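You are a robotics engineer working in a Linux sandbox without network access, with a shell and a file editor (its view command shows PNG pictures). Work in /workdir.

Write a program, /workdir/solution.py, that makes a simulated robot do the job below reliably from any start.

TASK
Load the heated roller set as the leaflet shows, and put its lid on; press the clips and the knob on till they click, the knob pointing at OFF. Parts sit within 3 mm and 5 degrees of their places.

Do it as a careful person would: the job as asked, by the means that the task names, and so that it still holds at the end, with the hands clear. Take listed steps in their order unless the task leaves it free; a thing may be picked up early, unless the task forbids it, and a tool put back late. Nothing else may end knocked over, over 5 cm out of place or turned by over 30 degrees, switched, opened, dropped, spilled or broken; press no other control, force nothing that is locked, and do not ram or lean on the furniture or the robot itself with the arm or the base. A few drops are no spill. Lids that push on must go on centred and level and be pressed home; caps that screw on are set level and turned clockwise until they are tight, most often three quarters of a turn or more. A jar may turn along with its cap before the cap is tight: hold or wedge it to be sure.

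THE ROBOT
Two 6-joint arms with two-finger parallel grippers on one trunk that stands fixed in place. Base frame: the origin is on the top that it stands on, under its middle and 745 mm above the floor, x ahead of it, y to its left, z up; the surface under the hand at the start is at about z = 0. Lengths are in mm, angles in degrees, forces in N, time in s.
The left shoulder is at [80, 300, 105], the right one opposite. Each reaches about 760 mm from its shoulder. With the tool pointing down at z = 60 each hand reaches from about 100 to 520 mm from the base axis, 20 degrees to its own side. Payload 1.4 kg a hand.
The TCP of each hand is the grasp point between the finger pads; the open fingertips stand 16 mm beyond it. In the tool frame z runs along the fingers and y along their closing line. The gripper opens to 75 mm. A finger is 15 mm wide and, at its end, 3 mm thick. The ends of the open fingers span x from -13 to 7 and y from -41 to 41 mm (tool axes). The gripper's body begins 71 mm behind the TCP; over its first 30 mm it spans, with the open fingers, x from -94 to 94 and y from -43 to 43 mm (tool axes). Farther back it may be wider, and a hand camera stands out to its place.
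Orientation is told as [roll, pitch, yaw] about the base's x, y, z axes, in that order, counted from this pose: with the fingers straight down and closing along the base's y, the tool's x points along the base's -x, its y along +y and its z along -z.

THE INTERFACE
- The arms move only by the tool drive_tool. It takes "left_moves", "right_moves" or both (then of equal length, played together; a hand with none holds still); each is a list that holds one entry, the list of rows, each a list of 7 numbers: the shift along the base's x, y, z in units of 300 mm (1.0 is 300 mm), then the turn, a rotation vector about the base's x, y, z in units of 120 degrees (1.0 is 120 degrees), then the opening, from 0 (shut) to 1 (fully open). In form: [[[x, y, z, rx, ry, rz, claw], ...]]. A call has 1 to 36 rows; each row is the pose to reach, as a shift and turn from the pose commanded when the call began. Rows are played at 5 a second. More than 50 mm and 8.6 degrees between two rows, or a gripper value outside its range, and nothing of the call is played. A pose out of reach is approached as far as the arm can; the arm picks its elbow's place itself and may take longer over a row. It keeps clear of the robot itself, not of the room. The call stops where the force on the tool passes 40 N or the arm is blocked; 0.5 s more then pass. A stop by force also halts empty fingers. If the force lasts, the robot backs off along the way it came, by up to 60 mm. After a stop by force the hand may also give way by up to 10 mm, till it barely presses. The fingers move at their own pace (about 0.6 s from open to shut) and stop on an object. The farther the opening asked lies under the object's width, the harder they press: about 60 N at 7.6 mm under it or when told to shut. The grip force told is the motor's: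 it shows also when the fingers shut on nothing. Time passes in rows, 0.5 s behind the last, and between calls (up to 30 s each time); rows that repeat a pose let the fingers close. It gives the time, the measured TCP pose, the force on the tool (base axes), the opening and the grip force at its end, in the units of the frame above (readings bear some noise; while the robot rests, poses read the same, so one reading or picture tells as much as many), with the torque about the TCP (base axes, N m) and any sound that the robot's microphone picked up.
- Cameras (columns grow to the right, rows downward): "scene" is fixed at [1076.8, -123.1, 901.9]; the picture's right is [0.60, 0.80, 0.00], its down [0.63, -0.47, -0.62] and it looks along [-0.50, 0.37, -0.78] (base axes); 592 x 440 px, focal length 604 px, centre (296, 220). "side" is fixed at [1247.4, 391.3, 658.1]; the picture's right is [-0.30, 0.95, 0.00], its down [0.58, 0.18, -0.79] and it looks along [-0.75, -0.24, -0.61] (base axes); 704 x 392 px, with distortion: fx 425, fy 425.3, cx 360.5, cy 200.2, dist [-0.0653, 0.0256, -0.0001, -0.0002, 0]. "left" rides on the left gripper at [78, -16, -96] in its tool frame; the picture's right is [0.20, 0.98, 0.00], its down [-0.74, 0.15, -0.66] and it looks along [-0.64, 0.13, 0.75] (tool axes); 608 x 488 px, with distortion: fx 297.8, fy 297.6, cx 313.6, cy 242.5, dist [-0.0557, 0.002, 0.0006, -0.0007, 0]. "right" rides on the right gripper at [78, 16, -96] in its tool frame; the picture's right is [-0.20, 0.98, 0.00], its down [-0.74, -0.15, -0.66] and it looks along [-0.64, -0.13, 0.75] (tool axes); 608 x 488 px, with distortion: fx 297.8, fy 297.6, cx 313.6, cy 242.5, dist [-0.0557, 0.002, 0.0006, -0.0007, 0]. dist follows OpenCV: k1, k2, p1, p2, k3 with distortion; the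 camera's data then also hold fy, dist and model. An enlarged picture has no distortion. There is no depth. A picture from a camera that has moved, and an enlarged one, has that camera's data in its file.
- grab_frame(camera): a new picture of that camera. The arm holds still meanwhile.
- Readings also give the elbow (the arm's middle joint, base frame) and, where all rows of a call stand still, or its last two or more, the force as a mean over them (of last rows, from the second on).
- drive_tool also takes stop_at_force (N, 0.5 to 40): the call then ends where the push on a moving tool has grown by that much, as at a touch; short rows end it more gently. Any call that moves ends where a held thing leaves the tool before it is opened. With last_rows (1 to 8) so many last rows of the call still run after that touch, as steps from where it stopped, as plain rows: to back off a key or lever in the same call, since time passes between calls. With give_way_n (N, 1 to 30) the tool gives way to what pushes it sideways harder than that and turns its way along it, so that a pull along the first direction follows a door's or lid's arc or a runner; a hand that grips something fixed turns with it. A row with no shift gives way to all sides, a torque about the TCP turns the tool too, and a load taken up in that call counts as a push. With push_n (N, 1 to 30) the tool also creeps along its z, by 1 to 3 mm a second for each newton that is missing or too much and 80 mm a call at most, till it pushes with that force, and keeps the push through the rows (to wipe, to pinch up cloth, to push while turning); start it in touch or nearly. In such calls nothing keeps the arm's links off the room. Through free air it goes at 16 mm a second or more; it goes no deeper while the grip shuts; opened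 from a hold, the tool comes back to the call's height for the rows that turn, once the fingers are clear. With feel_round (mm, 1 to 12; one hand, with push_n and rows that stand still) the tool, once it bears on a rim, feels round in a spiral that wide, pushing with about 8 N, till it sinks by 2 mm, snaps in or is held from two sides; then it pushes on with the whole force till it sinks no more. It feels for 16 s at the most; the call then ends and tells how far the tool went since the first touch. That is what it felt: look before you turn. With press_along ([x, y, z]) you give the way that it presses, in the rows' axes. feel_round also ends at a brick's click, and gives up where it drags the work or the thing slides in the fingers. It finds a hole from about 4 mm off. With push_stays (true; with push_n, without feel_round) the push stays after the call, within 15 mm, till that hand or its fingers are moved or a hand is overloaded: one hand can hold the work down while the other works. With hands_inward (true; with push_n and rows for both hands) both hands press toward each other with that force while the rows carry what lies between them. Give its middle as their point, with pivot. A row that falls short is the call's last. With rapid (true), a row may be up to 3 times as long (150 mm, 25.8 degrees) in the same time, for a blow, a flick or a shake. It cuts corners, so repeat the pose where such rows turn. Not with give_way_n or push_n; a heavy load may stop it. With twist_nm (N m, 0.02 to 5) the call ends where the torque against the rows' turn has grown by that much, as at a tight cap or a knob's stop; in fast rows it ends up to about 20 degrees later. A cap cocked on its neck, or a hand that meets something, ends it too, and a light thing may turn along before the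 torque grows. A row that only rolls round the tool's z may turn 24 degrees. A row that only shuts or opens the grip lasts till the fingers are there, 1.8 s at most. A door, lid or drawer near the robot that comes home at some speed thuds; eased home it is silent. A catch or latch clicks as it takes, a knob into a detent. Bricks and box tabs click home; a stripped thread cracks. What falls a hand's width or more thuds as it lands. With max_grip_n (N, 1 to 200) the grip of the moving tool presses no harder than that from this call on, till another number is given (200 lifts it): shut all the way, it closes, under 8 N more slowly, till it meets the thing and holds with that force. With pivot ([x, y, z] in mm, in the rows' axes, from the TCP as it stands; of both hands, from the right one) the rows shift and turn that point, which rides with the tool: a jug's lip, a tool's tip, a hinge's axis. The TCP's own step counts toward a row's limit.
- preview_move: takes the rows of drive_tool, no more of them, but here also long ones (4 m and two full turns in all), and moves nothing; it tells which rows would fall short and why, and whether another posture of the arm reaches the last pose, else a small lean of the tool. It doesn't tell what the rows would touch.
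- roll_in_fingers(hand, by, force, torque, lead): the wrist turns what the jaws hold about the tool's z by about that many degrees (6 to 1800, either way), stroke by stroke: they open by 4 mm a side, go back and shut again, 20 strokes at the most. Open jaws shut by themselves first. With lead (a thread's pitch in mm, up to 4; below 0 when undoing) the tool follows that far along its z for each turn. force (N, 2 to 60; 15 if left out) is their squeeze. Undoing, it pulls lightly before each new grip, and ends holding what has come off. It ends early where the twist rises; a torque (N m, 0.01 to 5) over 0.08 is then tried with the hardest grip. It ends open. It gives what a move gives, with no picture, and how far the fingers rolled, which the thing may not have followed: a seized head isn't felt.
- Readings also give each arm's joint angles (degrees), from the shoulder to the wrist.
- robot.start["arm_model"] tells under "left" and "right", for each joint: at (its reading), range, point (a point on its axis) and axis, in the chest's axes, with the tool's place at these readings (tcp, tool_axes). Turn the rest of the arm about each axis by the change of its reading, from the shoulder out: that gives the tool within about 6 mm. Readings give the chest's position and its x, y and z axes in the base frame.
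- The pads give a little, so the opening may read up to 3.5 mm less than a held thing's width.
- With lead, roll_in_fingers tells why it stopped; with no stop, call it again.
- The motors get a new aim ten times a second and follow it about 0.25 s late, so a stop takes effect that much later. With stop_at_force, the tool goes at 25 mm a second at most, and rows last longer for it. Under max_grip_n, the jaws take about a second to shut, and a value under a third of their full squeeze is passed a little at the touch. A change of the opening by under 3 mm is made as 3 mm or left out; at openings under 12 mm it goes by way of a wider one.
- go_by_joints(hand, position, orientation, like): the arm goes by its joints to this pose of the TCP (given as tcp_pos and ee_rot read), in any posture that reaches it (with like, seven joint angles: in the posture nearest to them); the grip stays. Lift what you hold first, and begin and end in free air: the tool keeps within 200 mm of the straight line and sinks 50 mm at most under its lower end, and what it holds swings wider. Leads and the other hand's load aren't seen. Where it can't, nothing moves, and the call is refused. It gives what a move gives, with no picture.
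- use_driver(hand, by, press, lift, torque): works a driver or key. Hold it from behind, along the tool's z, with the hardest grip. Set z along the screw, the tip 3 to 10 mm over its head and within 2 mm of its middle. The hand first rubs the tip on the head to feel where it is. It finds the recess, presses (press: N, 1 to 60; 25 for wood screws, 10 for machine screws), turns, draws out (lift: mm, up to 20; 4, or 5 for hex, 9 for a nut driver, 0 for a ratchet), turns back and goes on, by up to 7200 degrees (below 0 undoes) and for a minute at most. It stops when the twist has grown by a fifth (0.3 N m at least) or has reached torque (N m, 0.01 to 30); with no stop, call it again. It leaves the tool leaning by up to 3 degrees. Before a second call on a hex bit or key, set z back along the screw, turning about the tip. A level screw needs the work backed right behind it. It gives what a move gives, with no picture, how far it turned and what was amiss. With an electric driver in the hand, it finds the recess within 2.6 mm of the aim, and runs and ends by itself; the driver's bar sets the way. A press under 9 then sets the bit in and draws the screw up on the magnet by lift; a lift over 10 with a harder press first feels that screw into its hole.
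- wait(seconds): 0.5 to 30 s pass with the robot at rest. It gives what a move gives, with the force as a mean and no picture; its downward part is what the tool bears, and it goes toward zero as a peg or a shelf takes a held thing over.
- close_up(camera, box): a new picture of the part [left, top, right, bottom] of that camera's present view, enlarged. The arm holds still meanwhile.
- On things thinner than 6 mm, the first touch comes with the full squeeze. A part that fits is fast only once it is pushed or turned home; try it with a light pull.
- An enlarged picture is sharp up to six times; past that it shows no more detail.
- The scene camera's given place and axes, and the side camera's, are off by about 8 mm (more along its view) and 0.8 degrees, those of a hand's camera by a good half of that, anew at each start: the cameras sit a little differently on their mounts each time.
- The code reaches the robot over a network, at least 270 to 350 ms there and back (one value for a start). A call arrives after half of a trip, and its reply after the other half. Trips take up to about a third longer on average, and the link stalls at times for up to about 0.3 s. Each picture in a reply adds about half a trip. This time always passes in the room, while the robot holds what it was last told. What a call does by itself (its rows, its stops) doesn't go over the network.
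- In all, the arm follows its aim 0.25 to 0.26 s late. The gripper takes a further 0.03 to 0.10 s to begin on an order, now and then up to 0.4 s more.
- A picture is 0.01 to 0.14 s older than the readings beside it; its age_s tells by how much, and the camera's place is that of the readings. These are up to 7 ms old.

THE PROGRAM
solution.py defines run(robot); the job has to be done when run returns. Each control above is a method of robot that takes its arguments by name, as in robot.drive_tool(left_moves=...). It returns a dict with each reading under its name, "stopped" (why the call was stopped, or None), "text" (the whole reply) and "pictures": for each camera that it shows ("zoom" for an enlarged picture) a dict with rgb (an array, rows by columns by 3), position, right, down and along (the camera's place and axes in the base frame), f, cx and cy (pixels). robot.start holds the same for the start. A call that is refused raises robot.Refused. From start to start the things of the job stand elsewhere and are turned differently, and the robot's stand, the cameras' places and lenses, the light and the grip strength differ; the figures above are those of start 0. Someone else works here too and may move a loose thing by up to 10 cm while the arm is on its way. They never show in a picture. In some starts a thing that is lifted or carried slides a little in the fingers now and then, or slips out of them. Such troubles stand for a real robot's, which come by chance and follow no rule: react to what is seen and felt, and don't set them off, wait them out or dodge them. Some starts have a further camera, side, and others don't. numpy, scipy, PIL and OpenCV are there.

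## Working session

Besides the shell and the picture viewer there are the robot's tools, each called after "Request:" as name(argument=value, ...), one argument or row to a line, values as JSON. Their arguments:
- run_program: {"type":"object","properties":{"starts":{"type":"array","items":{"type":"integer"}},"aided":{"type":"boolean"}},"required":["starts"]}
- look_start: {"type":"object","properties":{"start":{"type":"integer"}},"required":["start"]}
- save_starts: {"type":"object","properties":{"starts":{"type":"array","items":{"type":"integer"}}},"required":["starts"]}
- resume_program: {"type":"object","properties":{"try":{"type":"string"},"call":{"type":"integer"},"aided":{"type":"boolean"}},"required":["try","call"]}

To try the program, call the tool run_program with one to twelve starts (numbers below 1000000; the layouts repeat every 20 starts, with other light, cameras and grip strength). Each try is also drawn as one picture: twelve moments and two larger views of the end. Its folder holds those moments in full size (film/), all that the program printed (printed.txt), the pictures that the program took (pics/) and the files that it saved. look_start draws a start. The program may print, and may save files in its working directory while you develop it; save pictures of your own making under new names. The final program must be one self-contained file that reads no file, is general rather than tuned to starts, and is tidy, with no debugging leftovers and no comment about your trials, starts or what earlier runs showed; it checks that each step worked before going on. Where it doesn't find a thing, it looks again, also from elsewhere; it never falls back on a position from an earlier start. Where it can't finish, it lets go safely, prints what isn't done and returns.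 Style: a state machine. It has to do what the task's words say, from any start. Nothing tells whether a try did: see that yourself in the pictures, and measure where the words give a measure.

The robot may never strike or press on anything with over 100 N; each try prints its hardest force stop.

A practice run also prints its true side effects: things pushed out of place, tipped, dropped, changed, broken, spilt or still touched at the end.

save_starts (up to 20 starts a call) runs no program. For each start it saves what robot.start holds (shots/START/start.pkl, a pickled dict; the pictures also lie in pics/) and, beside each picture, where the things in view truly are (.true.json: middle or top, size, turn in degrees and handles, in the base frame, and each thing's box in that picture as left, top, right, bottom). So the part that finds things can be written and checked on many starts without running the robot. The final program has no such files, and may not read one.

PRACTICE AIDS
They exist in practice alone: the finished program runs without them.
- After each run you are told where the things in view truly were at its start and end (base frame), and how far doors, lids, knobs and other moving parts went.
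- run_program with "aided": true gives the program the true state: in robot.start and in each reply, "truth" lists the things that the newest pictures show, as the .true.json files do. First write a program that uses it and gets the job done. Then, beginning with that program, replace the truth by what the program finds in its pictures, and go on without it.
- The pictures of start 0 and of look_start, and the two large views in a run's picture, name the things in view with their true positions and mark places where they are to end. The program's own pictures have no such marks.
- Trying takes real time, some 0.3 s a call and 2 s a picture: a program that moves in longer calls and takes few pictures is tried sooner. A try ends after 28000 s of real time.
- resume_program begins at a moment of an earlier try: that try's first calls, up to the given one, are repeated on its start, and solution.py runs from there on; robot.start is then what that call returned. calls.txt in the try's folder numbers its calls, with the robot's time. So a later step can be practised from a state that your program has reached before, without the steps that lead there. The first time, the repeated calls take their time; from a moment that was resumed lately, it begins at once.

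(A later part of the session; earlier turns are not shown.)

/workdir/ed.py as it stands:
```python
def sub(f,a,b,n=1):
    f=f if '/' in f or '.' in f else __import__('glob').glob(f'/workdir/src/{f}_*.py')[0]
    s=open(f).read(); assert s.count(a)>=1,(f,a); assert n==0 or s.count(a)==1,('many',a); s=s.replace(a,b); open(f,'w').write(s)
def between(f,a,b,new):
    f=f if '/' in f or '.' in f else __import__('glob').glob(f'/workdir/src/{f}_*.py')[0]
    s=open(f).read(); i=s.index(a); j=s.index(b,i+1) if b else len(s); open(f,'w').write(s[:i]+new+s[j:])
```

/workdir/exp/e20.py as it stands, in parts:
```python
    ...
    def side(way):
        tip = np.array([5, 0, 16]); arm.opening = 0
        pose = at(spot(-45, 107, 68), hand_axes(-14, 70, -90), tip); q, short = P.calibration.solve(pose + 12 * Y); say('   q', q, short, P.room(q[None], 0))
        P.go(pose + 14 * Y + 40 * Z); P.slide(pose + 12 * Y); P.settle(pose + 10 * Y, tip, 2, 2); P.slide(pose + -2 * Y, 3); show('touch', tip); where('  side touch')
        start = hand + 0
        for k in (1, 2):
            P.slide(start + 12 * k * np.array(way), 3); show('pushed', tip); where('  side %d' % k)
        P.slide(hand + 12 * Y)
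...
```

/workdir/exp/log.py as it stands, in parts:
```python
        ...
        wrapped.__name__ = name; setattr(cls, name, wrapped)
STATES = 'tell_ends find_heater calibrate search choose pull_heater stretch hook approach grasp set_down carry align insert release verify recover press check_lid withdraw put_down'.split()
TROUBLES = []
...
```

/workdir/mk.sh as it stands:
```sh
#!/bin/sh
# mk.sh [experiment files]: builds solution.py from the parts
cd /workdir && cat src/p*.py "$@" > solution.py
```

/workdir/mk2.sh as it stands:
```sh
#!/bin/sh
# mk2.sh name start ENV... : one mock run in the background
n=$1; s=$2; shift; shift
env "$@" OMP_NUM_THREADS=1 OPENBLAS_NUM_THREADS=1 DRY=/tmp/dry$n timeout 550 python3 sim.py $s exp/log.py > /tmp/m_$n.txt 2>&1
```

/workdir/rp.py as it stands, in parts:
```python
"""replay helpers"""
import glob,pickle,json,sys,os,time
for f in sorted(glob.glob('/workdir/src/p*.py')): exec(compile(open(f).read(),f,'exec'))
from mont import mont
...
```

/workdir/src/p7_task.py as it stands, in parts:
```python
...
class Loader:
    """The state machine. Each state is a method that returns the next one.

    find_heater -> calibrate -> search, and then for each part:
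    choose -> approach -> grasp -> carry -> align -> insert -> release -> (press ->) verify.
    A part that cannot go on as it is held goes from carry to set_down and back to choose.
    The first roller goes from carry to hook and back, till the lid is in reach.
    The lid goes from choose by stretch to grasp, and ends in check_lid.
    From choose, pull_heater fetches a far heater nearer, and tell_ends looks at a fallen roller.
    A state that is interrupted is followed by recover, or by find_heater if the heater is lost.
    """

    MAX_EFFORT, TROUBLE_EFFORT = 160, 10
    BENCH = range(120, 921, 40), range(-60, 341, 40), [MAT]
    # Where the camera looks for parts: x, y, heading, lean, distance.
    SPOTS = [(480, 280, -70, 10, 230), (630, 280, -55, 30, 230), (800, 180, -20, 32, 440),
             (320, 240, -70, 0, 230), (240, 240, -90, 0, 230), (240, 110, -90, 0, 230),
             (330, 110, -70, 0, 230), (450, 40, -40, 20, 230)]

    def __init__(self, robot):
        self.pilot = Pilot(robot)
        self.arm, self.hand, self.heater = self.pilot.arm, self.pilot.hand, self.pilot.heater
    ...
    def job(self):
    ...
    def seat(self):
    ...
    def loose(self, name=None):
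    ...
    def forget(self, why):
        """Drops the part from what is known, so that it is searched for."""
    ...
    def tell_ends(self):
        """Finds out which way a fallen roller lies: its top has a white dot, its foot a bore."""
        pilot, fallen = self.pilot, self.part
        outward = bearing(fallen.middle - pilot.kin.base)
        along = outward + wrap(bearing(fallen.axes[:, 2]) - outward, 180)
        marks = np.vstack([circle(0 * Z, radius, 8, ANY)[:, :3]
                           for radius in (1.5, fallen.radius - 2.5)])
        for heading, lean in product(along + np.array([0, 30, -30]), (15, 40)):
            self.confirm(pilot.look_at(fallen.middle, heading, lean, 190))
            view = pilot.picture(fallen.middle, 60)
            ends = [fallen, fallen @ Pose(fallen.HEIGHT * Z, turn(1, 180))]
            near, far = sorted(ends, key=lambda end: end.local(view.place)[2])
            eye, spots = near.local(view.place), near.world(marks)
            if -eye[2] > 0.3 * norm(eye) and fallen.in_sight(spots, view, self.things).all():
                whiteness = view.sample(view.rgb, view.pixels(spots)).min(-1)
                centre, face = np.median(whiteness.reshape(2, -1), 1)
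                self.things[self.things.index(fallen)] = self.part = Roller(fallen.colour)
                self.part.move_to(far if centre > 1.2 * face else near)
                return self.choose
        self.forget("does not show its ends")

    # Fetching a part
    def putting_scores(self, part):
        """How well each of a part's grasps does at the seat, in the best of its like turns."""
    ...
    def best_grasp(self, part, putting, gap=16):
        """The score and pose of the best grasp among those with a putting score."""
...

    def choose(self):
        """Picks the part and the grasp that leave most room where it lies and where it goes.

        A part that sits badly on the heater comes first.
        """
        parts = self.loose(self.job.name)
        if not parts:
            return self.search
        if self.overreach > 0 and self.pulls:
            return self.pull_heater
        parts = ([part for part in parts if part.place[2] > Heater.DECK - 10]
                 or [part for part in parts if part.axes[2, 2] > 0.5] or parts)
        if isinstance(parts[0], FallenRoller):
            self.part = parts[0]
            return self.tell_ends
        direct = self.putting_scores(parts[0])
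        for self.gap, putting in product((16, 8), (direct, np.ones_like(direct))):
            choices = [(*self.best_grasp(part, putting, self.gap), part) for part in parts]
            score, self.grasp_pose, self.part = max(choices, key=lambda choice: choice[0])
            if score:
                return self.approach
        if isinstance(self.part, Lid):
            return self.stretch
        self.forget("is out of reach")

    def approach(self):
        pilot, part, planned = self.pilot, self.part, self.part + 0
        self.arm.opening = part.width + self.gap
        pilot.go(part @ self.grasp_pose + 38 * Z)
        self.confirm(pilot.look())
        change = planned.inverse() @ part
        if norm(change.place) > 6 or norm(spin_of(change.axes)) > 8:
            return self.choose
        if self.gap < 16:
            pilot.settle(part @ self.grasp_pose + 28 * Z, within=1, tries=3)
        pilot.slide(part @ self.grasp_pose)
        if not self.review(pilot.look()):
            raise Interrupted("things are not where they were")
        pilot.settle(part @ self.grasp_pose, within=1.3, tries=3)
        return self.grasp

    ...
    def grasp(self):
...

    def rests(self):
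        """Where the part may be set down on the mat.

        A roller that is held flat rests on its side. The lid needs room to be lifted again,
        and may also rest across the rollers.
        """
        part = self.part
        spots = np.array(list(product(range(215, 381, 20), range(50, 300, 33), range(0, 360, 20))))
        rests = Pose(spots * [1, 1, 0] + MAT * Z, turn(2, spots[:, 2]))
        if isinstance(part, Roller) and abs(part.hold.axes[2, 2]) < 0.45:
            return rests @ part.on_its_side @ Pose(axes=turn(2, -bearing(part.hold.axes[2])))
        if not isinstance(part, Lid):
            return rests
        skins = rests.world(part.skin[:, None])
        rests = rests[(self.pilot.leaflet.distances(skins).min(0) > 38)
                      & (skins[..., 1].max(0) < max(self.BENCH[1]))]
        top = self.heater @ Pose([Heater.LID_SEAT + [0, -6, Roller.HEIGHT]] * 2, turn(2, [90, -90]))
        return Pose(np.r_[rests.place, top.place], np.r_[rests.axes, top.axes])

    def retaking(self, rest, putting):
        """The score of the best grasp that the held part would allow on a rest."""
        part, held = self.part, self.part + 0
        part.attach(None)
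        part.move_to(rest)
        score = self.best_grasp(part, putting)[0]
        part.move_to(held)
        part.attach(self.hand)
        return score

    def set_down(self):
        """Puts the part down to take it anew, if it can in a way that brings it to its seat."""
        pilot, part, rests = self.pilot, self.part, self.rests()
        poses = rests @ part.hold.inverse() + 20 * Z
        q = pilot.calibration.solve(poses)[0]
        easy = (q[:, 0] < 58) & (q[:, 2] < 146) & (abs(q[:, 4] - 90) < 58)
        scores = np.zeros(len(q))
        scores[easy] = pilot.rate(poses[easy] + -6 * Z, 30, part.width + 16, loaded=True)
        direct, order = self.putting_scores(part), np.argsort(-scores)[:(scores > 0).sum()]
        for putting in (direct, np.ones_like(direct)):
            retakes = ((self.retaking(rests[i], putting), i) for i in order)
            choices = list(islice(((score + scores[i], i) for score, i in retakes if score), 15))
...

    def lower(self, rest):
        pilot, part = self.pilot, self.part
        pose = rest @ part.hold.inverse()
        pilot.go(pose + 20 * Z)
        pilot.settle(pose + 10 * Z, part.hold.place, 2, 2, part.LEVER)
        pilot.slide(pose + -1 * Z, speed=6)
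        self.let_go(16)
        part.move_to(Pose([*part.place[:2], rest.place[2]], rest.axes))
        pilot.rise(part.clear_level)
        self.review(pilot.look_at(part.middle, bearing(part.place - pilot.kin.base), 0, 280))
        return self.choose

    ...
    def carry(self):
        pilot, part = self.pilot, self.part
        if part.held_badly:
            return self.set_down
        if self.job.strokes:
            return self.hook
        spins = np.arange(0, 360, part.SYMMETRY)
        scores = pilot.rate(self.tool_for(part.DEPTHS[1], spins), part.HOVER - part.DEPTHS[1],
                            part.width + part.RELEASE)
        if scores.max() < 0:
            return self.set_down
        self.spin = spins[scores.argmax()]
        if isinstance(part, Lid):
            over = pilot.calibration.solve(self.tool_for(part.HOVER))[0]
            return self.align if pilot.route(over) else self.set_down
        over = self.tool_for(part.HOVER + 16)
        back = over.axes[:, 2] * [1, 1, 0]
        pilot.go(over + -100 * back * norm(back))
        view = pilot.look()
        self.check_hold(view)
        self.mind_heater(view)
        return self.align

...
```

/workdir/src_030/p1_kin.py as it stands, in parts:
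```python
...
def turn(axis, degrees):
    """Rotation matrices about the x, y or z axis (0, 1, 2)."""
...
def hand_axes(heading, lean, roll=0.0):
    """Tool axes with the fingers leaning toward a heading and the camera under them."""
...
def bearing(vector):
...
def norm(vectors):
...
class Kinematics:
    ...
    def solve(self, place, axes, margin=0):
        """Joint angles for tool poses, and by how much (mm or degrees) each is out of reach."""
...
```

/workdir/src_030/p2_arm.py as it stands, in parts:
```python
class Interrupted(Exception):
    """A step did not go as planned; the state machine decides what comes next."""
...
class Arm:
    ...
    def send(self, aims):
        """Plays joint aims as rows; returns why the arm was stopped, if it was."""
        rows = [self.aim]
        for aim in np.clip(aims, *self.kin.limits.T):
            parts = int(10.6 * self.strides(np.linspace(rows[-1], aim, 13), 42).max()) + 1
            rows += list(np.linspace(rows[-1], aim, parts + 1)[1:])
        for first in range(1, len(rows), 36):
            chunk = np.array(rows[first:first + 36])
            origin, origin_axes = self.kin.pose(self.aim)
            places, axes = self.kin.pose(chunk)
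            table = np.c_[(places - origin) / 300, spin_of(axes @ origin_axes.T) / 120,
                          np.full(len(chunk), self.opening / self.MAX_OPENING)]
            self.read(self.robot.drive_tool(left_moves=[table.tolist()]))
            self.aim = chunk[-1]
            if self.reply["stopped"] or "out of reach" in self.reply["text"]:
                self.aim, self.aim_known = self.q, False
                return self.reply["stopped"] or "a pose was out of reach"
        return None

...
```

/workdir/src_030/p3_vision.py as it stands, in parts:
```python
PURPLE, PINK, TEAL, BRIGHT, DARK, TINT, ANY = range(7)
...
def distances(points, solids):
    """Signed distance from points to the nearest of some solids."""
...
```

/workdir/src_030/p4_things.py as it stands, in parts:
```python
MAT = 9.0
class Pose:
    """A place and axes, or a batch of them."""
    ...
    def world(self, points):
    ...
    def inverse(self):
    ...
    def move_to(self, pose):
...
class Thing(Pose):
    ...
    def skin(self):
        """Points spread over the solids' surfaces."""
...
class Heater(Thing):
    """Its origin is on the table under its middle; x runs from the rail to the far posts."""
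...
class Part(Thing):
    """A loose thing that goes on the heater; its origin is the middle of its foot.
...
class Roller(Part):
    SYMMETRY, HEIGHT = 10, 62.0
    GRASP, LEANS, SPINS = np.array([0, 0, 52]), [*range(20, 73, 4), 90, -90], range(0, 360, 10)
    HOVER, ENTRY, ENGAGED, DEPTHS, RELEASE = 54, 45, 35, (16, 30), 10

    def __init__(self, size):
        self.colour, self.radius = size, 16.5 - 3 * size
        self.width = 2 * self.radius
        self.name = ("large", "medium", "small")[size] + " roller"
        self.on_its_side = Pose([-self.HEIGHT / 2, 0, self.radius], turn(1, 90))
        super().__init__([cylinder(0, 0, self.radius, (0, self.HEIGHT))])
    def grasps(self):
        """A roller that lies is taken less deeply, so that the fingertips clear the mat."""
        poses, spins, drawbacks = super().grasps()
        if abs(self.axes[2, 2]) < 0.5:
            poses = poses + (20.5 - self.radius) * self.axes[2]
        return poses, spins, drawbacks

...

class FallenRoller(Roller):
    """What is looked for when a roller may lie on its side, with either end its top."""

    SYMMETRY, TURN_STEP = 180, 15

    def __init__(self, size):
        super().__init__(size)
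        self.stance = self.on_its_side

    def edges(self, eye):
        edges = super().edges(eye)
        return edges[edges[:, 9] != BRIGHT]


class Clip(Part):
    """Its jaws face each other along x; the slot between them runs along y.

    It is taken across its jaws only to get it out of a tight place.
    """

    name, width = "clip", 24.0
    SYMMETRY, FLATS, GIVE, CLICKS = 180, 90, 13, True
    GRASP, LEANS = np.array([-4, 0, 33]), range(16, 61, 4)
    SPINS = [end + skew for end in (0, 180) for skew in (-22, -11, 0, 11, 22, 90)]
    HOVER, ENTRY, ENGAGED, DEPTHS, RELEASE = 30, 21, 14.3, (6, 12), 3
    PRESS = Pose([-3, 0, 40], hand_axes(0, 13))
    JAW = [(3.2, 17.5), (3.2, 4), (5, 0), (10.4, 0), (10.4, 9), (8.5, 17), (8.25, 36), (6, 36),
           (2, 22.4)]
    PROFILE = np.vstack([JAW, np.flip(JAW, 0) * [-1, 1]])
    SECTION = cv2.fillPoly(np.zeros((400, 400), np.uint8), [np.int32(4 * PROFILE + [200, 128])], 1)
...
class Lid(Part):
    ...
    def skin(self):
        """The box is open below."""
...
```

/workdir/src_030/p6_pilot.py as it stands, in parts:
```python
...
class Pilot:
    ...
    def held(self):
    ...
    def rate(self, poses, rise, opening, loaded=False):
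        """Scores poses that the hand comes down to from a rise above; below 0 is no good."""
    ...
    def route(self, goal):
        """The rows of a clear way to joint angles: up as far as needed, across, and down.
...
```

```bash
cd /workdir && python3 - <<'E'
from ed import *
between('p4','class FallenRoller(Roller):','class Clip(Part):','''class FallenRoller(Roller):
    """A roller that lies on its side, with either end its top.

    It is taken only to get it out of a tight place: across its length, or else by its ends.
    """

    SYMMETRY, TURN_STEP, GRASP = 180, 15, np.array([0, 0, Roller.HEIGHT / 2])
    held_badly, squeeze = True, Part.squeeze

    def __init__(self, size, by_ends=False):
        super().__init__(size)
        self.stance, self.by_ends = self.on_its_side, by_ends
        if by_ends:
            self.width = self.HEIGHT

    def grasps(self):
        leans, ways = np.meshgrid(range(-40, 61, 10), range(6), indexing="ij")
        spins = 180 * (ways % 2) + 90 * self.by_ends
        along = 22 * (ways // 2 - 1) * (not self.by_ends)
        places = self.world(self.GRASP + along[..., None] * Z) + (self.CLEAR - self.radius) * Z
        poses = Pose(places, hand_axes(bearing(self.axes[:, 2]) + spins, leans))
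        return self.inverse() @ poses, spins, 0.35 * abs(leans) + 0.2 * abs(along)

    def edges(self, eye):
        edges = super().edges(eye)
        return edges[edges[:, 9] != BRIGHT]


''')
sub('p4','    SYMMETRY, HEIGHT = 10, 62.0\n','    SYMMETRY, HEIGHT, CLEAR = 10, 62.0, 20.5\n')
sub('p4','(20.5 - self.radius) * self.axes[2]','(self.CLEAR - self.radius) * self.axes[2]')
sub('p2','self.opening / self.MAX_OPENING)]','min(self.opening / self.MAX_OPENING, 1))]')
sub('p7','''                self.things[self.things.index(fallen)] = self.part = Roller(fallen.colour)
                self.part.move_to(far if centre > 1.2 * face else near)
                return self.choose
        self.forget("does not show its ends")
''','''                self.take_for(Roller(fallen.colour), far if centre > 1.2 * face else near)
                return self.choose
        return self.make_room

    def take_for(self, part, pose):
        """Puts another description of the part in the place of the present one."""
        part.move_to(pose)
        self.things[self.things.index(self.part)] = self.part = part
''')
between('p7','    def choose(self):','    def approach(self):','''    def pick(self, parts):
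        """Picks the part and the grasp that leave most room where it lies and where it goes.

        Tells whether there is any grasp.
        """
        direct = self.putting_scores(parts[0])
        for self.gap, putting in product((16, 8), (direct, np.ones_like(direct))):
            choices = [(*self.best_grasp(part, putting, self.gap), part) for part in parts]
            score, self.grasp_pose, self.part = max(choices, key=lambda choice: choice[0])
            if score:
                break
        return score > 0

    def choose(self):
        """A part that sits badly on the heater comes first, and one that has fallen over last."""
        parts = self.loose(self.job.name)
        if not parts:
            return self.search
        if self.overreach > 0 and self.pulls:
            return self.pull_heater
        parts = ([part for part in parts if part.place[2] > Heater.DECK - 10]
                 or [part for part in parts if part.axes[2, 2] > 0.5] or parts)
        for self.part in parts:
            if isinstance(self.part, FallenRoller):
                return self.tell_ends
        if self.pick(parts):
            return self.approach
        return self.stretch if isinstance(self.part, Lid) else self.make_room

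    def make_room(self):
        """Takes a fallen roller in a tight place any way it can, or else a part's neighbour."""
        if isinstance(self.part, Roller) and self.part.axes[2, 2] < 0.5:
            for by_ends in (False, True):
                self.take_for(FallenRoller(self.part.colour, by_ends), self.part)
                if self.pick([self.part]):
                    return self.approach
        stuck = self.part
        for other in sorted(self.loose(), key=lambda other: norm(other.middle - stuck.middle))[1:]:
            near = norm(other.middle - stuck.middle) < self.ELBOW_ROOM
            if near and not isinstance(other, Lid) and self.pick([other]):
                return self.approach
        self.part = stuck
        self.forget("is out of reach")

''')
sub('p7','    MAX_EFFORT, TROUBLE_EFFORT = 160, 10\n','    MAX_EFFORT, TROUBLE_EFFORT, ELBOW_ROOM = 160, 10, 105\n')
between('p7','    def rests(self):','    def lower(self, rest):','''    def rests(self):
        """Where the part may be set down on the mat, away from any roller that has fallen over.

        A roller that is held flat rests on its side. The lid needs room to be lifted again,
        and may also rest across the rollers.
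        """
        part = self.part
        spots = np.array(list(product(range(215, 381, 20), range(50, 300, 33), range(0, 360, 20))))
        rests = Pose(spots * [1, 1, 0] + MAT * Z, turn(2, spots[:, 2]))
        for other in self.loose():
            if other.axes[2, 2] < 0.5:
                rests = rests[norm(rests.place - other.middle) > self.ELBOW_ROOM + 10]
        flat = isinstance(part, Roller) and abs(part.hold.axes[2, 2]) < 0.45
        if flat or isinstance(part, FallenRoller):
            return rests @ part.on_its_side @ Pose(axes=turn(2, -bearing(part.hold.axes[2])))
        if not isinstance(part, Lid):
            return rests
        skins = rests.world(part.skin[:, None])
        rests = rests[(self.pilot.leaflet.distances(skins).min(0) > 38)
                      & (skins[..., 1].max(0) < max(self.BENCH[1]))]
        top = self.heater @ Pose([Heater.LID_SEAT + [0, -6, Roller.HEIGHT]] * 2, turn(2, [90, -90]))
        return Pose(np.r_[rests.place, top.place], np.r_[rests.axes, top.axes])

    def retaking(self, twin, rest, putting):
        """The score of the best grasp that a twin of the held part would allow on a rest."""
        twin.move_to(rest)
        self.things.append(twin)
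        score = self.best_grasp(twin, putting)[0]
        self.things.remove(twin)
        return score

    def set_down(self):
        """Puts the part down to take it anew, if it can in a way that brings it to its seat."""
        pilot, part, rests = self.pilot, self.part, self.rests()
        poses = rests @ part.hold.inverse() + 20 * Z
        q = pilot.calibration.solve(poses)[0]
        easy = (q[:, 0] < 58) & (q[:, 2] < 146) & (abs(q[:, 4] - 90) < 58)
        scores = np.zeros(len(q))
        scores[easy] = pilot.rate(poses[easy] + -6 * Z, 30, part.width + 16, loaded=True)
        twin = Roller(part.colour) if isinstance(part, Roller) else type(part)()
        direct, order = self.putting_scores(twin), np.argsort(-scores)[:(scores > 0).sum()]
        for putting in (direct, np.ones_like(direct)):
            retakes = ((self.retaking(twin, rests[i], putting), i) for i in order)
            choices = list(islice(((score + scores[i], i) for score, i in retakes if score), 15))
            for _, i in sorted(choices, reverse=True):
                if pilot.route(q[i]):
                    return self.lower(rests[i])
        raise Interrupted(f"there is no room to set the {part.name} down")

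''')
sub('p7','''        if part.held_badly:
            return self.set_down
        if self.job.strokes:''','''        if part.held_badly or part.name != self.job.name:
            return self.set_down
        if self.job.strokes:''')
sub('p7','''    From choose, pull_heater fetches a far heater nearer, and tell_ends looks at a fallen roller.
''','''    From choose, pull_heater fetches a far heater nearer, tell_ends looks at a fallen roller,
    and make_room picks something to set down elsewhere if the part cannot be taken.
''')
sub('exp/log.py',"STATES = 'tell_ends ","STATES = 'make_room tell_ends ")
E
sed -n 17,33p sim.py | cut -c1-330; sed -n 47,80p sim.py | cut -c1-420
```

```text
            for j in range(4): add(Roller((i+j)%3),-205-66*i,-58+66*j)
        for i in range(4): add(Clip(),-60+60*i,145,(-5,6,-8,5)[i])
        add(Knob(),-125,145,-40)
        if 'Lid' in globals(): add(Lid(),275,40,90)
        if os.environ.get('FALL'):
            k,x,y,a=map(int,os.environ['FALL'].split(',')); s.parts[k].move_to(Pose([x,y,MAT],turn(2,a))@s.parts[k].on_its_side)
        if os.environ.get('CLIP'): s.parts[12].place=s.H.world([-72,118,MAT])
        s.hand=Hand(); s.held=None; s.fixed=False; s.push=0; s.sound=''; s.worst=99
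    def true(s):
        s.load=s.kin.weight(s.q)-Arm.STIFFNESS*(s.aim-s.q); s.hand.move_to(s.C.tool(s.q,s.load))
        if s.held and s.fixed:
            d=(s.hand@s.held.hold).place-s.held.place; d[2]=0
            if isinstance(s.held,Roller):
                for t in [s.H]+[t for t in s.parts if t.place[2]>45]: t.place=t.place+d
                s.C.x[33:35]+=d[:2]
        elif s.held: s.held.move_to(s.hand@s.held.hold)
    def step(s,aim,lag=True):
        sp=s.hand.spheres(s.width); P=s.hand.world(sp[:,:3])
        for t in [s.H]+s.parts:
            if t is not s.held:
                d=(t.distances(P)-sp[:,3]).min()
                if d<-1 and d<s.worst-1: print('   SIM touch',getattr(t,'name','heater'),t.place,round(d,1),'call',s.calls); s.worst=d
    def rep(s):
        s.calls+=1; d={k:v for k,v in s.start.items() if k!='pictures'}; p,R=s.kin.pose(s.q); s.worst=99
        d.update({'left_tcp_pos':list(np.round(p,1)),'left_joint angles':list(np.round(np.insert(s.q,2,0),1)),'time':s.t,'text':'','heard':s.sound,'left_gripper_width':s.width,'stopped':None}); s.sound=''; return d
    def grip(s,w):
        if s.held and w>s.width+1:
            p=s.held; s.held=None; l=s.H.local(p.place); seats=np.vstack([Heater.POSTS.reshape(-1,3),Heater.SLOTS,Heater.SPINDLE,[38,0,51]]); k=norm((seats-l)[:,:2]).argmin()
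            print('   SIM released',p.name,'off',l-seats[k],'tilt %.1f'%np.degrees(np.arccos(p.axes[2,2])),'yaw %.1f'%bearing(s.H.axes.T@p.axes[:,0]),'t %.0f'%s.t)
            if isinstance(p,Lid) and l[2]<70 and norm((seats[-1]-l)[:2])<20: p.move_to(s.H@Pose([*l[:2],51.2 if abs(seats[-1]-l)[:2].max()<3.2 else 57.5],s.H.axes.T@turn(2,bearing(p.axes[:,0]))))
            elif abs(p.axes[2,2])<.5: p.move_to(Pose(p.middle*[1,1,0]+MAT*Z,turn(2,bearing(p.axes[:,2])))@p.on_its_side)
            elif norm((seats[k]-l)[:2])<4 and not isinstance(p,Lid): p.move_to(s.H@Pose(seats[k]))
            else: p.move_to(Pose(p.place*[1,1,0]+((113.2 if l[2]>104 else 96) if isinstance(p,Lid) and l[2]>80 else MAT)*Z,turn(2,bearing(p.axes[:,0]))))
        if not s.held and w<s.width:
            for p in s.parts:
                if p.distances(s.hand.world([[0,0,k] for k in (0,5,10,15)])).min()<0 and w<p.width:
                    s.held=p; s.fixed=p.place[2]>45 and not isinstance(p,Lid); p.attach(s.hand); y=p.hold.world([0,0,p.GRASP[2]])[1]; p.hold.place[1]-=y; print('   SIM grasp',p.name,s.H.local(p.place),'side %.1f'%y,'lean %.0f'%np.degrees(np.arccos(-s.hand.axes[2,2])),'heading %.0f'%bearing(s.hand.axes[:,2]))
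        s.width=max(w,s.held.width-1.5 if s.held else 0)
    def drive_tool(s,left_moves,**k):
        r=np.array(left_moves[0]); assert 1<=len(r)<=36; pr=np.zeros(7); c0=s.cmd
        for w in r:
            assert norm(w[:3]-pr[:3])*300<=50 and norm(spin_of(spin(w[3:6]*120)@spin(pr[3:6]*120).T))<=8.6 and 0<=w[6]<=1; pr=w
            s.cmd=Pose(c0.place+w[:3]*300,spin(w[3:6]*120)@c0.axes); s.grip(w[6]*75); s.step(s.kin.solve(s.cmd.place,s.cmd.axes)[0])
        s.t+=len(r)*.2+.85; return s.rep()
    def go_by_joints(s,hand,position,orientation,**k):
        s.cmd=Pose(position,Rotation.from_euler('xyz',orientation,degrees=True).as_matrix()@turn(1,180)); s.step(s.kin.solve(s.cmd.place,s.cmd.axes)[0],False); s.t+=1.5; return s.rep()
    def grab_frame(s,camera): return s.rep()
    def wait(s,seconds): s.t+=seconds; return s.rep()
    def close_up(s,camera,box):
        s.true(); s.pics+=1; s.t+=.5; K=2
        F,CX,CY=(262.7,313.9,242.3) if box[2]-box[0]>600 else (lambda z:(297.8*z,(313.6-box[0])*z,(242.5-box[1])*z))(608/(box[2]-box[0]))
```

```bash
cd /workdir && python3 - <<'E'
from ed import *
sub('sim.py',"        s.width=max(w,s.held.width-1.5 if s.held else 0)","        s.width=max(w,s.wid(s.held)-1.5 if s.held else 0)\n    def wid(s,p): return 62 if isinstance(p,Roller) and abs(p.axes[:,2]@s.hand.axes[:,1])>.8 else p.width")
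sub('sim.py',"if p.distances(s.hand.world([[0,0,k] for k in (0,5,10,15)])).min()<0 and w<p.width:","if p.distances(s.hand.world([[0,0,k] for k in (0,5,10,15)])).min()<0 and w<s.wid(p):")
sub('sim.py',"y=p.hold.world([0,0,p.GRASP[2]])[1];","y=p.hold.world([0,0,31 if s.wid(p)==62 else p.GRASP[2]])[1];")
sub('sim.py',"        if os.environ.get('CLIP')","        if os.environ.get('HFALL'):\n            k,x,y,a=map(int,os.environ['HFALL'].split(',')); s.parts[k].move_to(s.H@Pose([x,y,MAT],turn(2,a))@s.parts[k].on_its_side)\n        if os.environ.get('CLIP')")
E
./mk.sh exp/log.py; (./mk2.sh a 0 HFALL=6,-174,-25,90 & ./mk2.sh b 4 HFALL=6,-236,40,107 ; wait; ./mk2.sh c 9 HFALL=1,-182,20,65 & ./mk2.sh d 13 HFALL=6,-131,115,-7; wait); for n in a b c d; do echo "== $n"; grep -E "make_room|tell_ends|set_down|SIM (grasp|released).*(large|medium)|SIM touch|: the|: there|Error" /tmp/m_$n.txt | awk '/tell_ends/{p=1} p' | head -22 | cut -c1-140; tail -2 /tmp/m_$n.txt | cut -c1-200; done
```

```text
== a
[108 210s] tell_ends
[111 215s] make_room
[113 221s] tell_ends
[116 227s] make_room
[118 234s] tell_ends
[121 240s] make_room
   SIM grasp medium roller [-205.    8.    9.] side 0.9 lean 32 heading 10
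[127 254s] set_down
   SIM released medium roller off [-56.3  90.9 -44.6] tilt 0.3 yaw -9.0 t 263
[134 269s] tell_ends
[137 274s] make_room
[144 288s] set_down
[151 301s] tell_ends
[154 305s] make_room
   SIM grasp medium roller [-271.  -58.    9.] side -0.2 lean 32 heading -39
[161 319s] set_down
   SIM released medium roller off [-138.9   -7.4  -45.1] tilt 0.7 yaw 20.8 t 326
[168 332s] tell_ends
[171 337s] make_room
   SIM grasp large roller [-174.   -56.    25.5] side -0.1 lean 30 heading 1
[177 350s] set_down
   SIM released large roller off [-111.3   61.2  -28.4] tilt 90.0 yaw -170.8 t 359
t 1032.9500000000005 troubles ['left 0']
sim time 1033 pics 168 calls 546 cpu 72
== b
[104 209s] tell_ends
[107 213s] make_room
   SIM grasp medium roller [-205.    8.    9.] side -0.1 lean 32 heading 8
[113 226s] set_down
   SIM released medium roller off [-74.7  98.8 -46.1] tilt 0.4 yaw -20.7 t 235
[120 241s] tell_ends
[123 246s] make_room
   SIM grasp large roller [-226.9   10.4   25.5] side -0.1 lean 0 heading -81
   SIM touch small roller [345.5 183.8   9. ] -3.5 call 127
   SIM touch small roller [345.5 183.8   9. ] -3.7 call 128
[129 259s] set_down
   SIM touch small roller [345.5 183.8   9. ] -1.0 call 129
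   SIM released large roller off [-109.4   69.2  -28.6] tilt 90.3 yaw -56.9 t 268
[136 275s] tell_ends
   SIM grasp large roller [-227.4  141.2   25.5] side -0.9 lean 34 heading -80
   SIM released large roller off [ 0.4 -0.4 16. ] tilt 0.3 yaw -29.9 t 314
   SIM grasp medium roller [-192.7  170.8    9. ] side 0.3 lean 56 heading -45
   SIM released medium roller off [ 0.8 -0.  16.1] tilt 0.1 yaw 5.8 t 343
   SIM grasp medium roller [-271.  140.    9.] side -0.1 lean 48 heading 11
   SIM released medium roller off [ 1.  -0.1 16.5] tilt 0.2 yaw -31.8 t 374
   SIM grasp medium roller [-271.  -58.    9.] side -0.1 lean 40 heading 21
   SIM released medium roller off [-0.1  0.1 15.3] tilt 0.3 yaw -42.2 t 405
t 928.0000000000002 troubles ['left 0']
sim time 928 pics 151 calls 492 cpu 58
== c
[174 337s] tell_ends
[177 342s] make_room
   SIM grasp medium roller [-195.1   -8.1   22.5] side 0.9 lean 20 heading 64
[183 358s] set_down
   SIM released medium roller off [-109.2   63.4  -31.8] tilt 89.8 yaw -125.3 t 371
[191 379s] tell_ends
   SIM grasp medium roller [-227.2  135.4   22.5] side 0.7 lean 38 heading 40
   SIM released medium roller off [-0.2  0.7 14.8] tilt 0.7 yaw -19.9 t 418
   SIM touch clip [424.8  58.1  51.2] -2.1 call 293
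   SIM touch clip [425.4  92.1  51.2] -1.1 call 324
   SIM touch clip [425.9 126.1  51.2] -1.8 call 366
   SIM touch clip [426.5 160.1  51.2] -1.3 call 395
   SIM touch knob [427.3 202.   52.5] -1.3 call 416
[427 794s] set_down
[443 829s] set_down
t 908.3 troubles ['left 0']
sim time 908 pics 146 calls 479 cpu 54
== d
[108 215s] tell_ends
[111 219s] make_room
   SIM grasp large roller [-161.8  118.8   25.5] side 0.4 lean 0 heading 140
[118 234s] set_down
   SIM released large roller off [-172.5  -13.2  -27.8] tilt 90.1 yaw -27.3 t 246
[125 253s] tell_ends
   SIM grasp large roller [-290.5   58.8   25.5] side -0.6 lean 30 heading 40
   SIM released large roller off [-0.6  1.  14.3] tilt 0.4 yaw -19.9 t 293
   SIM grasp medium roller [-337.   74.    9.] side 0.1 lean 56 heading 37
   SIM released medium roller off [ 0.6 -0.2 16.7] tilt 0.1 yaw -58.9 t 327
   SIM grasp medium roller [-271.  140.    9.] side -0.1 lean 48 heading 13
   SIM released medium roller off [-0.2  0.6 15.2] tilt 0.7 yaw -25.1 t 358
   SIM grasp medium roller [-271.  -58.    9.] side 0.2 lean 36 heading -79
   SIM released medium roller off [-0.7  0.5 14.8] tilt 0.2 yaw 67.5 t 387
   SIM grasp medium roller [-205.    8.    9.] side -0.1 lean 28 heading -0
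   SIM released medium roller off [ 1.2 -0.3 16.5] tilt 0.2 yaw -20.1 t 417
   SIM touch clip [432.   70.   51.2] -1.1 call 301
   SIM touch clip [432.  104.   51.2] -1.1 call 342
   SIM touch heater [550. 142.   0.] -1.6 call 390
[435 803s] set_down
[451 839s] set_down
t 917.8500000000001 troubles ['left 0']
sim time 918 pics 149 calls 487 cpu 54
```

```bash
cd /workdir && ls && cat mk.sh && wc -l src/*.py && awk 'length>100' src/*.py | head && cat exp/log.py | head -80
```

```text
V.pkl
V2.pkl
an1.py
an2.py
ba.py
ba2.py
c1.py
c2.py
c3.py
c4.py
c5.py
dr.py
dry.py
e1.py
e2.py
e3.py
e4.py
e5.py
e6.py
e7.py
ed.py
exp
fin.py
fit2.py
fit3.py
fitarm.py
g1.py
geo.py
h1.py
h2.py
h3.py
h4.py
h5.py
h6.py
k1.py
k10.py
k11.py
k12.py
k13.py
k14.py
k15.py
k16.py
k17.py
k18.py
k19.py
k2.py
k20.py
k21.py
k22.py
k23.py
k24.py
k25.py
k26.py
k27.py
k28.py
k29.py
k3.py
k30.py
k4.py
k5.py
k6.py
k7.py
k8.py
k9.py
kin.py
l1.py
l2.py
l3.py
l4.py
l5.py
lidr.py
mk.sh
mk2.sh
mocks.sh
mont.py
ms.py
pics
replay.py
rp.py
runs
rv.py
shots
sim.py
solution.py
src
src_025
src_026
src_029
src_030
src_pre_clean
st.py
start0
t1.py
t2.py
t3.py
t_clip.py
tr.py
trk.pkl
trk.py
tx.py
tx2.py
tx3.py
tx4.py
v
vis0.py
xlib.py
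#!/bin/sh
# mk.sh [experiment files]: builds solution.py from the parts
cd /workdir && cat src/p*.py "$@" > solution.py
   131 src/p1_kin.py
   133 src/p2_arm.py
   248 src/p3_vision.py
   396 src/p4_things.py
   203 src/p5_calibration.py
   296 src/p6_pilot.py
   765 src/p7_task.py
  2172 total


import pickle, time, traceback, io, os, glob
np.set_printoptions(precision=1, suppress=True, linewidth=200, legacy='1.25')
RESUME = None
import builtins
def print(*a, flush=True):
    with open('trace.txt', 'a') as f: builtins.print(*a, file=f)
    if 'Sim' in globals(): builtins.print(*a, flush=True)
class Logged:
    def __init__(s, robot, first=0):
        s.r = robot; s.start = robot.start; s.Refused = robot.Refused; s.time = 0; s.states = {}
        s.log = [dict(call='none')] * first + [dict({k: v for k, v in robot.start.items() if k != 'pictures'}, call='start')]
    def __getattr__(s, name):
        def call(**k):
            r = getattr(s.r, name)(**k)
            d = {a: b for a, b in r.items() if a != 'pictures'}; d['call'] = name; d['args'] = k
            s.log.append(d); s.time = r.get('time', s.time)
            if r.get('stopped'): print('STOPPED', len(s.log) - 1, r['stopped'])
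            if r.get('heard'): print('SOUND', len(s.log) - 1, r['heard'])
            return r
        return call
    def save(s): pickle.dump(s.log, open('log.pkl', 'wb')); pickle.dump(s.states, open('states.pkl', 'wb'))
class Pick(pickle.Pickler):
    def persistent_id(s, o):
        if isinstance(o, Logged): return 'robot'
        if isinstance(o, type) and globals().get(o.__name__) is o and o.__module__ == Loader.__module__: return o.__name__
def freeze(o):
    b = io.BytesIO(); Pick(b).dump(o); return b.getvalue()
def thaw(b, robot):
    u = pickle.Unpickler(io.BytesIO(b)); u.persistent_load = lambda k: robot if k == 'robot' else globals()[k]; return u.load()
QUIET = ('grasp', 'release', 'insert', 'approach')
def traced(robot, cls):
    import inspect
    for name in [n for n, f in vars(cls).items() if n in STATES]:
        def wrapped(self, f=getattr(cls, name), name=name):
            k = len(robot.log) - 1; robot.states[k, name] = freeze(self)
            print('[%d %.0fs] %s' % (k, robot.time, name), flush=True); return f(self)
        wrapped.__name__ = name; setattr(cls, name, wrapped)
STATES = 'make_room tell_ends find_heater calibrate search choose pull_heater stretch hook approach grasp set_down carry align insert release verify recover press check_lid withdraw put_down'.split()
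TROUBLES = []
_int = Interrupted.__init__
def init_(self, why): TROUBLES.append(why[:44]); _int(self, why)
Interrupted.__init__ = init_
_attempt = Loader.attempt
def attempt(self, state):
    def inner():
        try: return state()
        except Interrupted: raise
        except Exception as e: TROUBLES.append('EXC ' + repr(e)[:60]); print(traceback.format_exc()); raise
    inner.__name__ = state.__name__
    return _attempt(self, inner)
Loader.attempt = attempt
_fit = Part.fit
def fit(self, view, *a, **k):
    b = self.place.copy(); r = _fit(self, view, *a, **k)
    if self.carrier or (r[0] < .6 and r[1] > .35 and self in a[0]): print('    fit', self.name, self.place, '%.2f %.2f' % r, 'moved', self.place - b)
    return r
Part.fit = fit
_look = Pilot.look
def look(self):
    v = _look(self); print('  look #%d' % (len(self.robot.log) - 1), 'due' * int(v.heater_due), 'seen' * int(v.heater_seen), 'at', self.hand.place, 'lean %.0f' % np.degrees(np.arccos(-self.hand.axes[2, 2])), 'heading %.0f' % bearing(self.hand.axes[:, 2]))
    self.robot.log[-1].update(q=v.q, load=v.load, width=v.width, x=self.calibration.x.copy(), cov=self.calibration.cov.astype(np.float32), things=[(type(t).__name__, getattr(t, 'colour', 0), t.place.copy(), t.axes.copy(), type(t.carrier).__name__) for t in self.things])
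    return v
Pilot.look = look
def spy(cls, name, tell):
    f = getattr(cls, name)
    def g(self, *a, **k):
        r = f(self, *a, **k)
        try: print(*tell(self, r, *a))
        except Exception as e: print('spy', name, repr(e))
        return r
    g.__name__ = name; setattr(cls, name, g)
def _sw(s): return spin_of(s.seat.axes.T @ s.part.axes)
spy(Loader, 'plan_pinch', lambda s, r, lid: ('pinch', s.heater.local(lid.place), s.pilot.calibration.solve(r[0])[0], 'lack %.1f' % r[1]))
spy(Loader, 'plan_hook', lambda s, r, lid: ('hook', r[1]))
spy(Loader, 'is_seated', lambda s, r, *a: ('seated', s.part.name, r, s.offset, _sw(s)))
spy(Loader, 'check_lid', lambda s, r: ('lid', r.__name__, s.offset, _sw(s)))
spy(Loader, 'insert', lambda s, r: ('inserted', r.__name__, s.offset))
spy(Loader, 'push_home', lambda s, r, pose: ('pushed', s.arm.force, s.hand.place - pose.place, s.arm.clicked))
```

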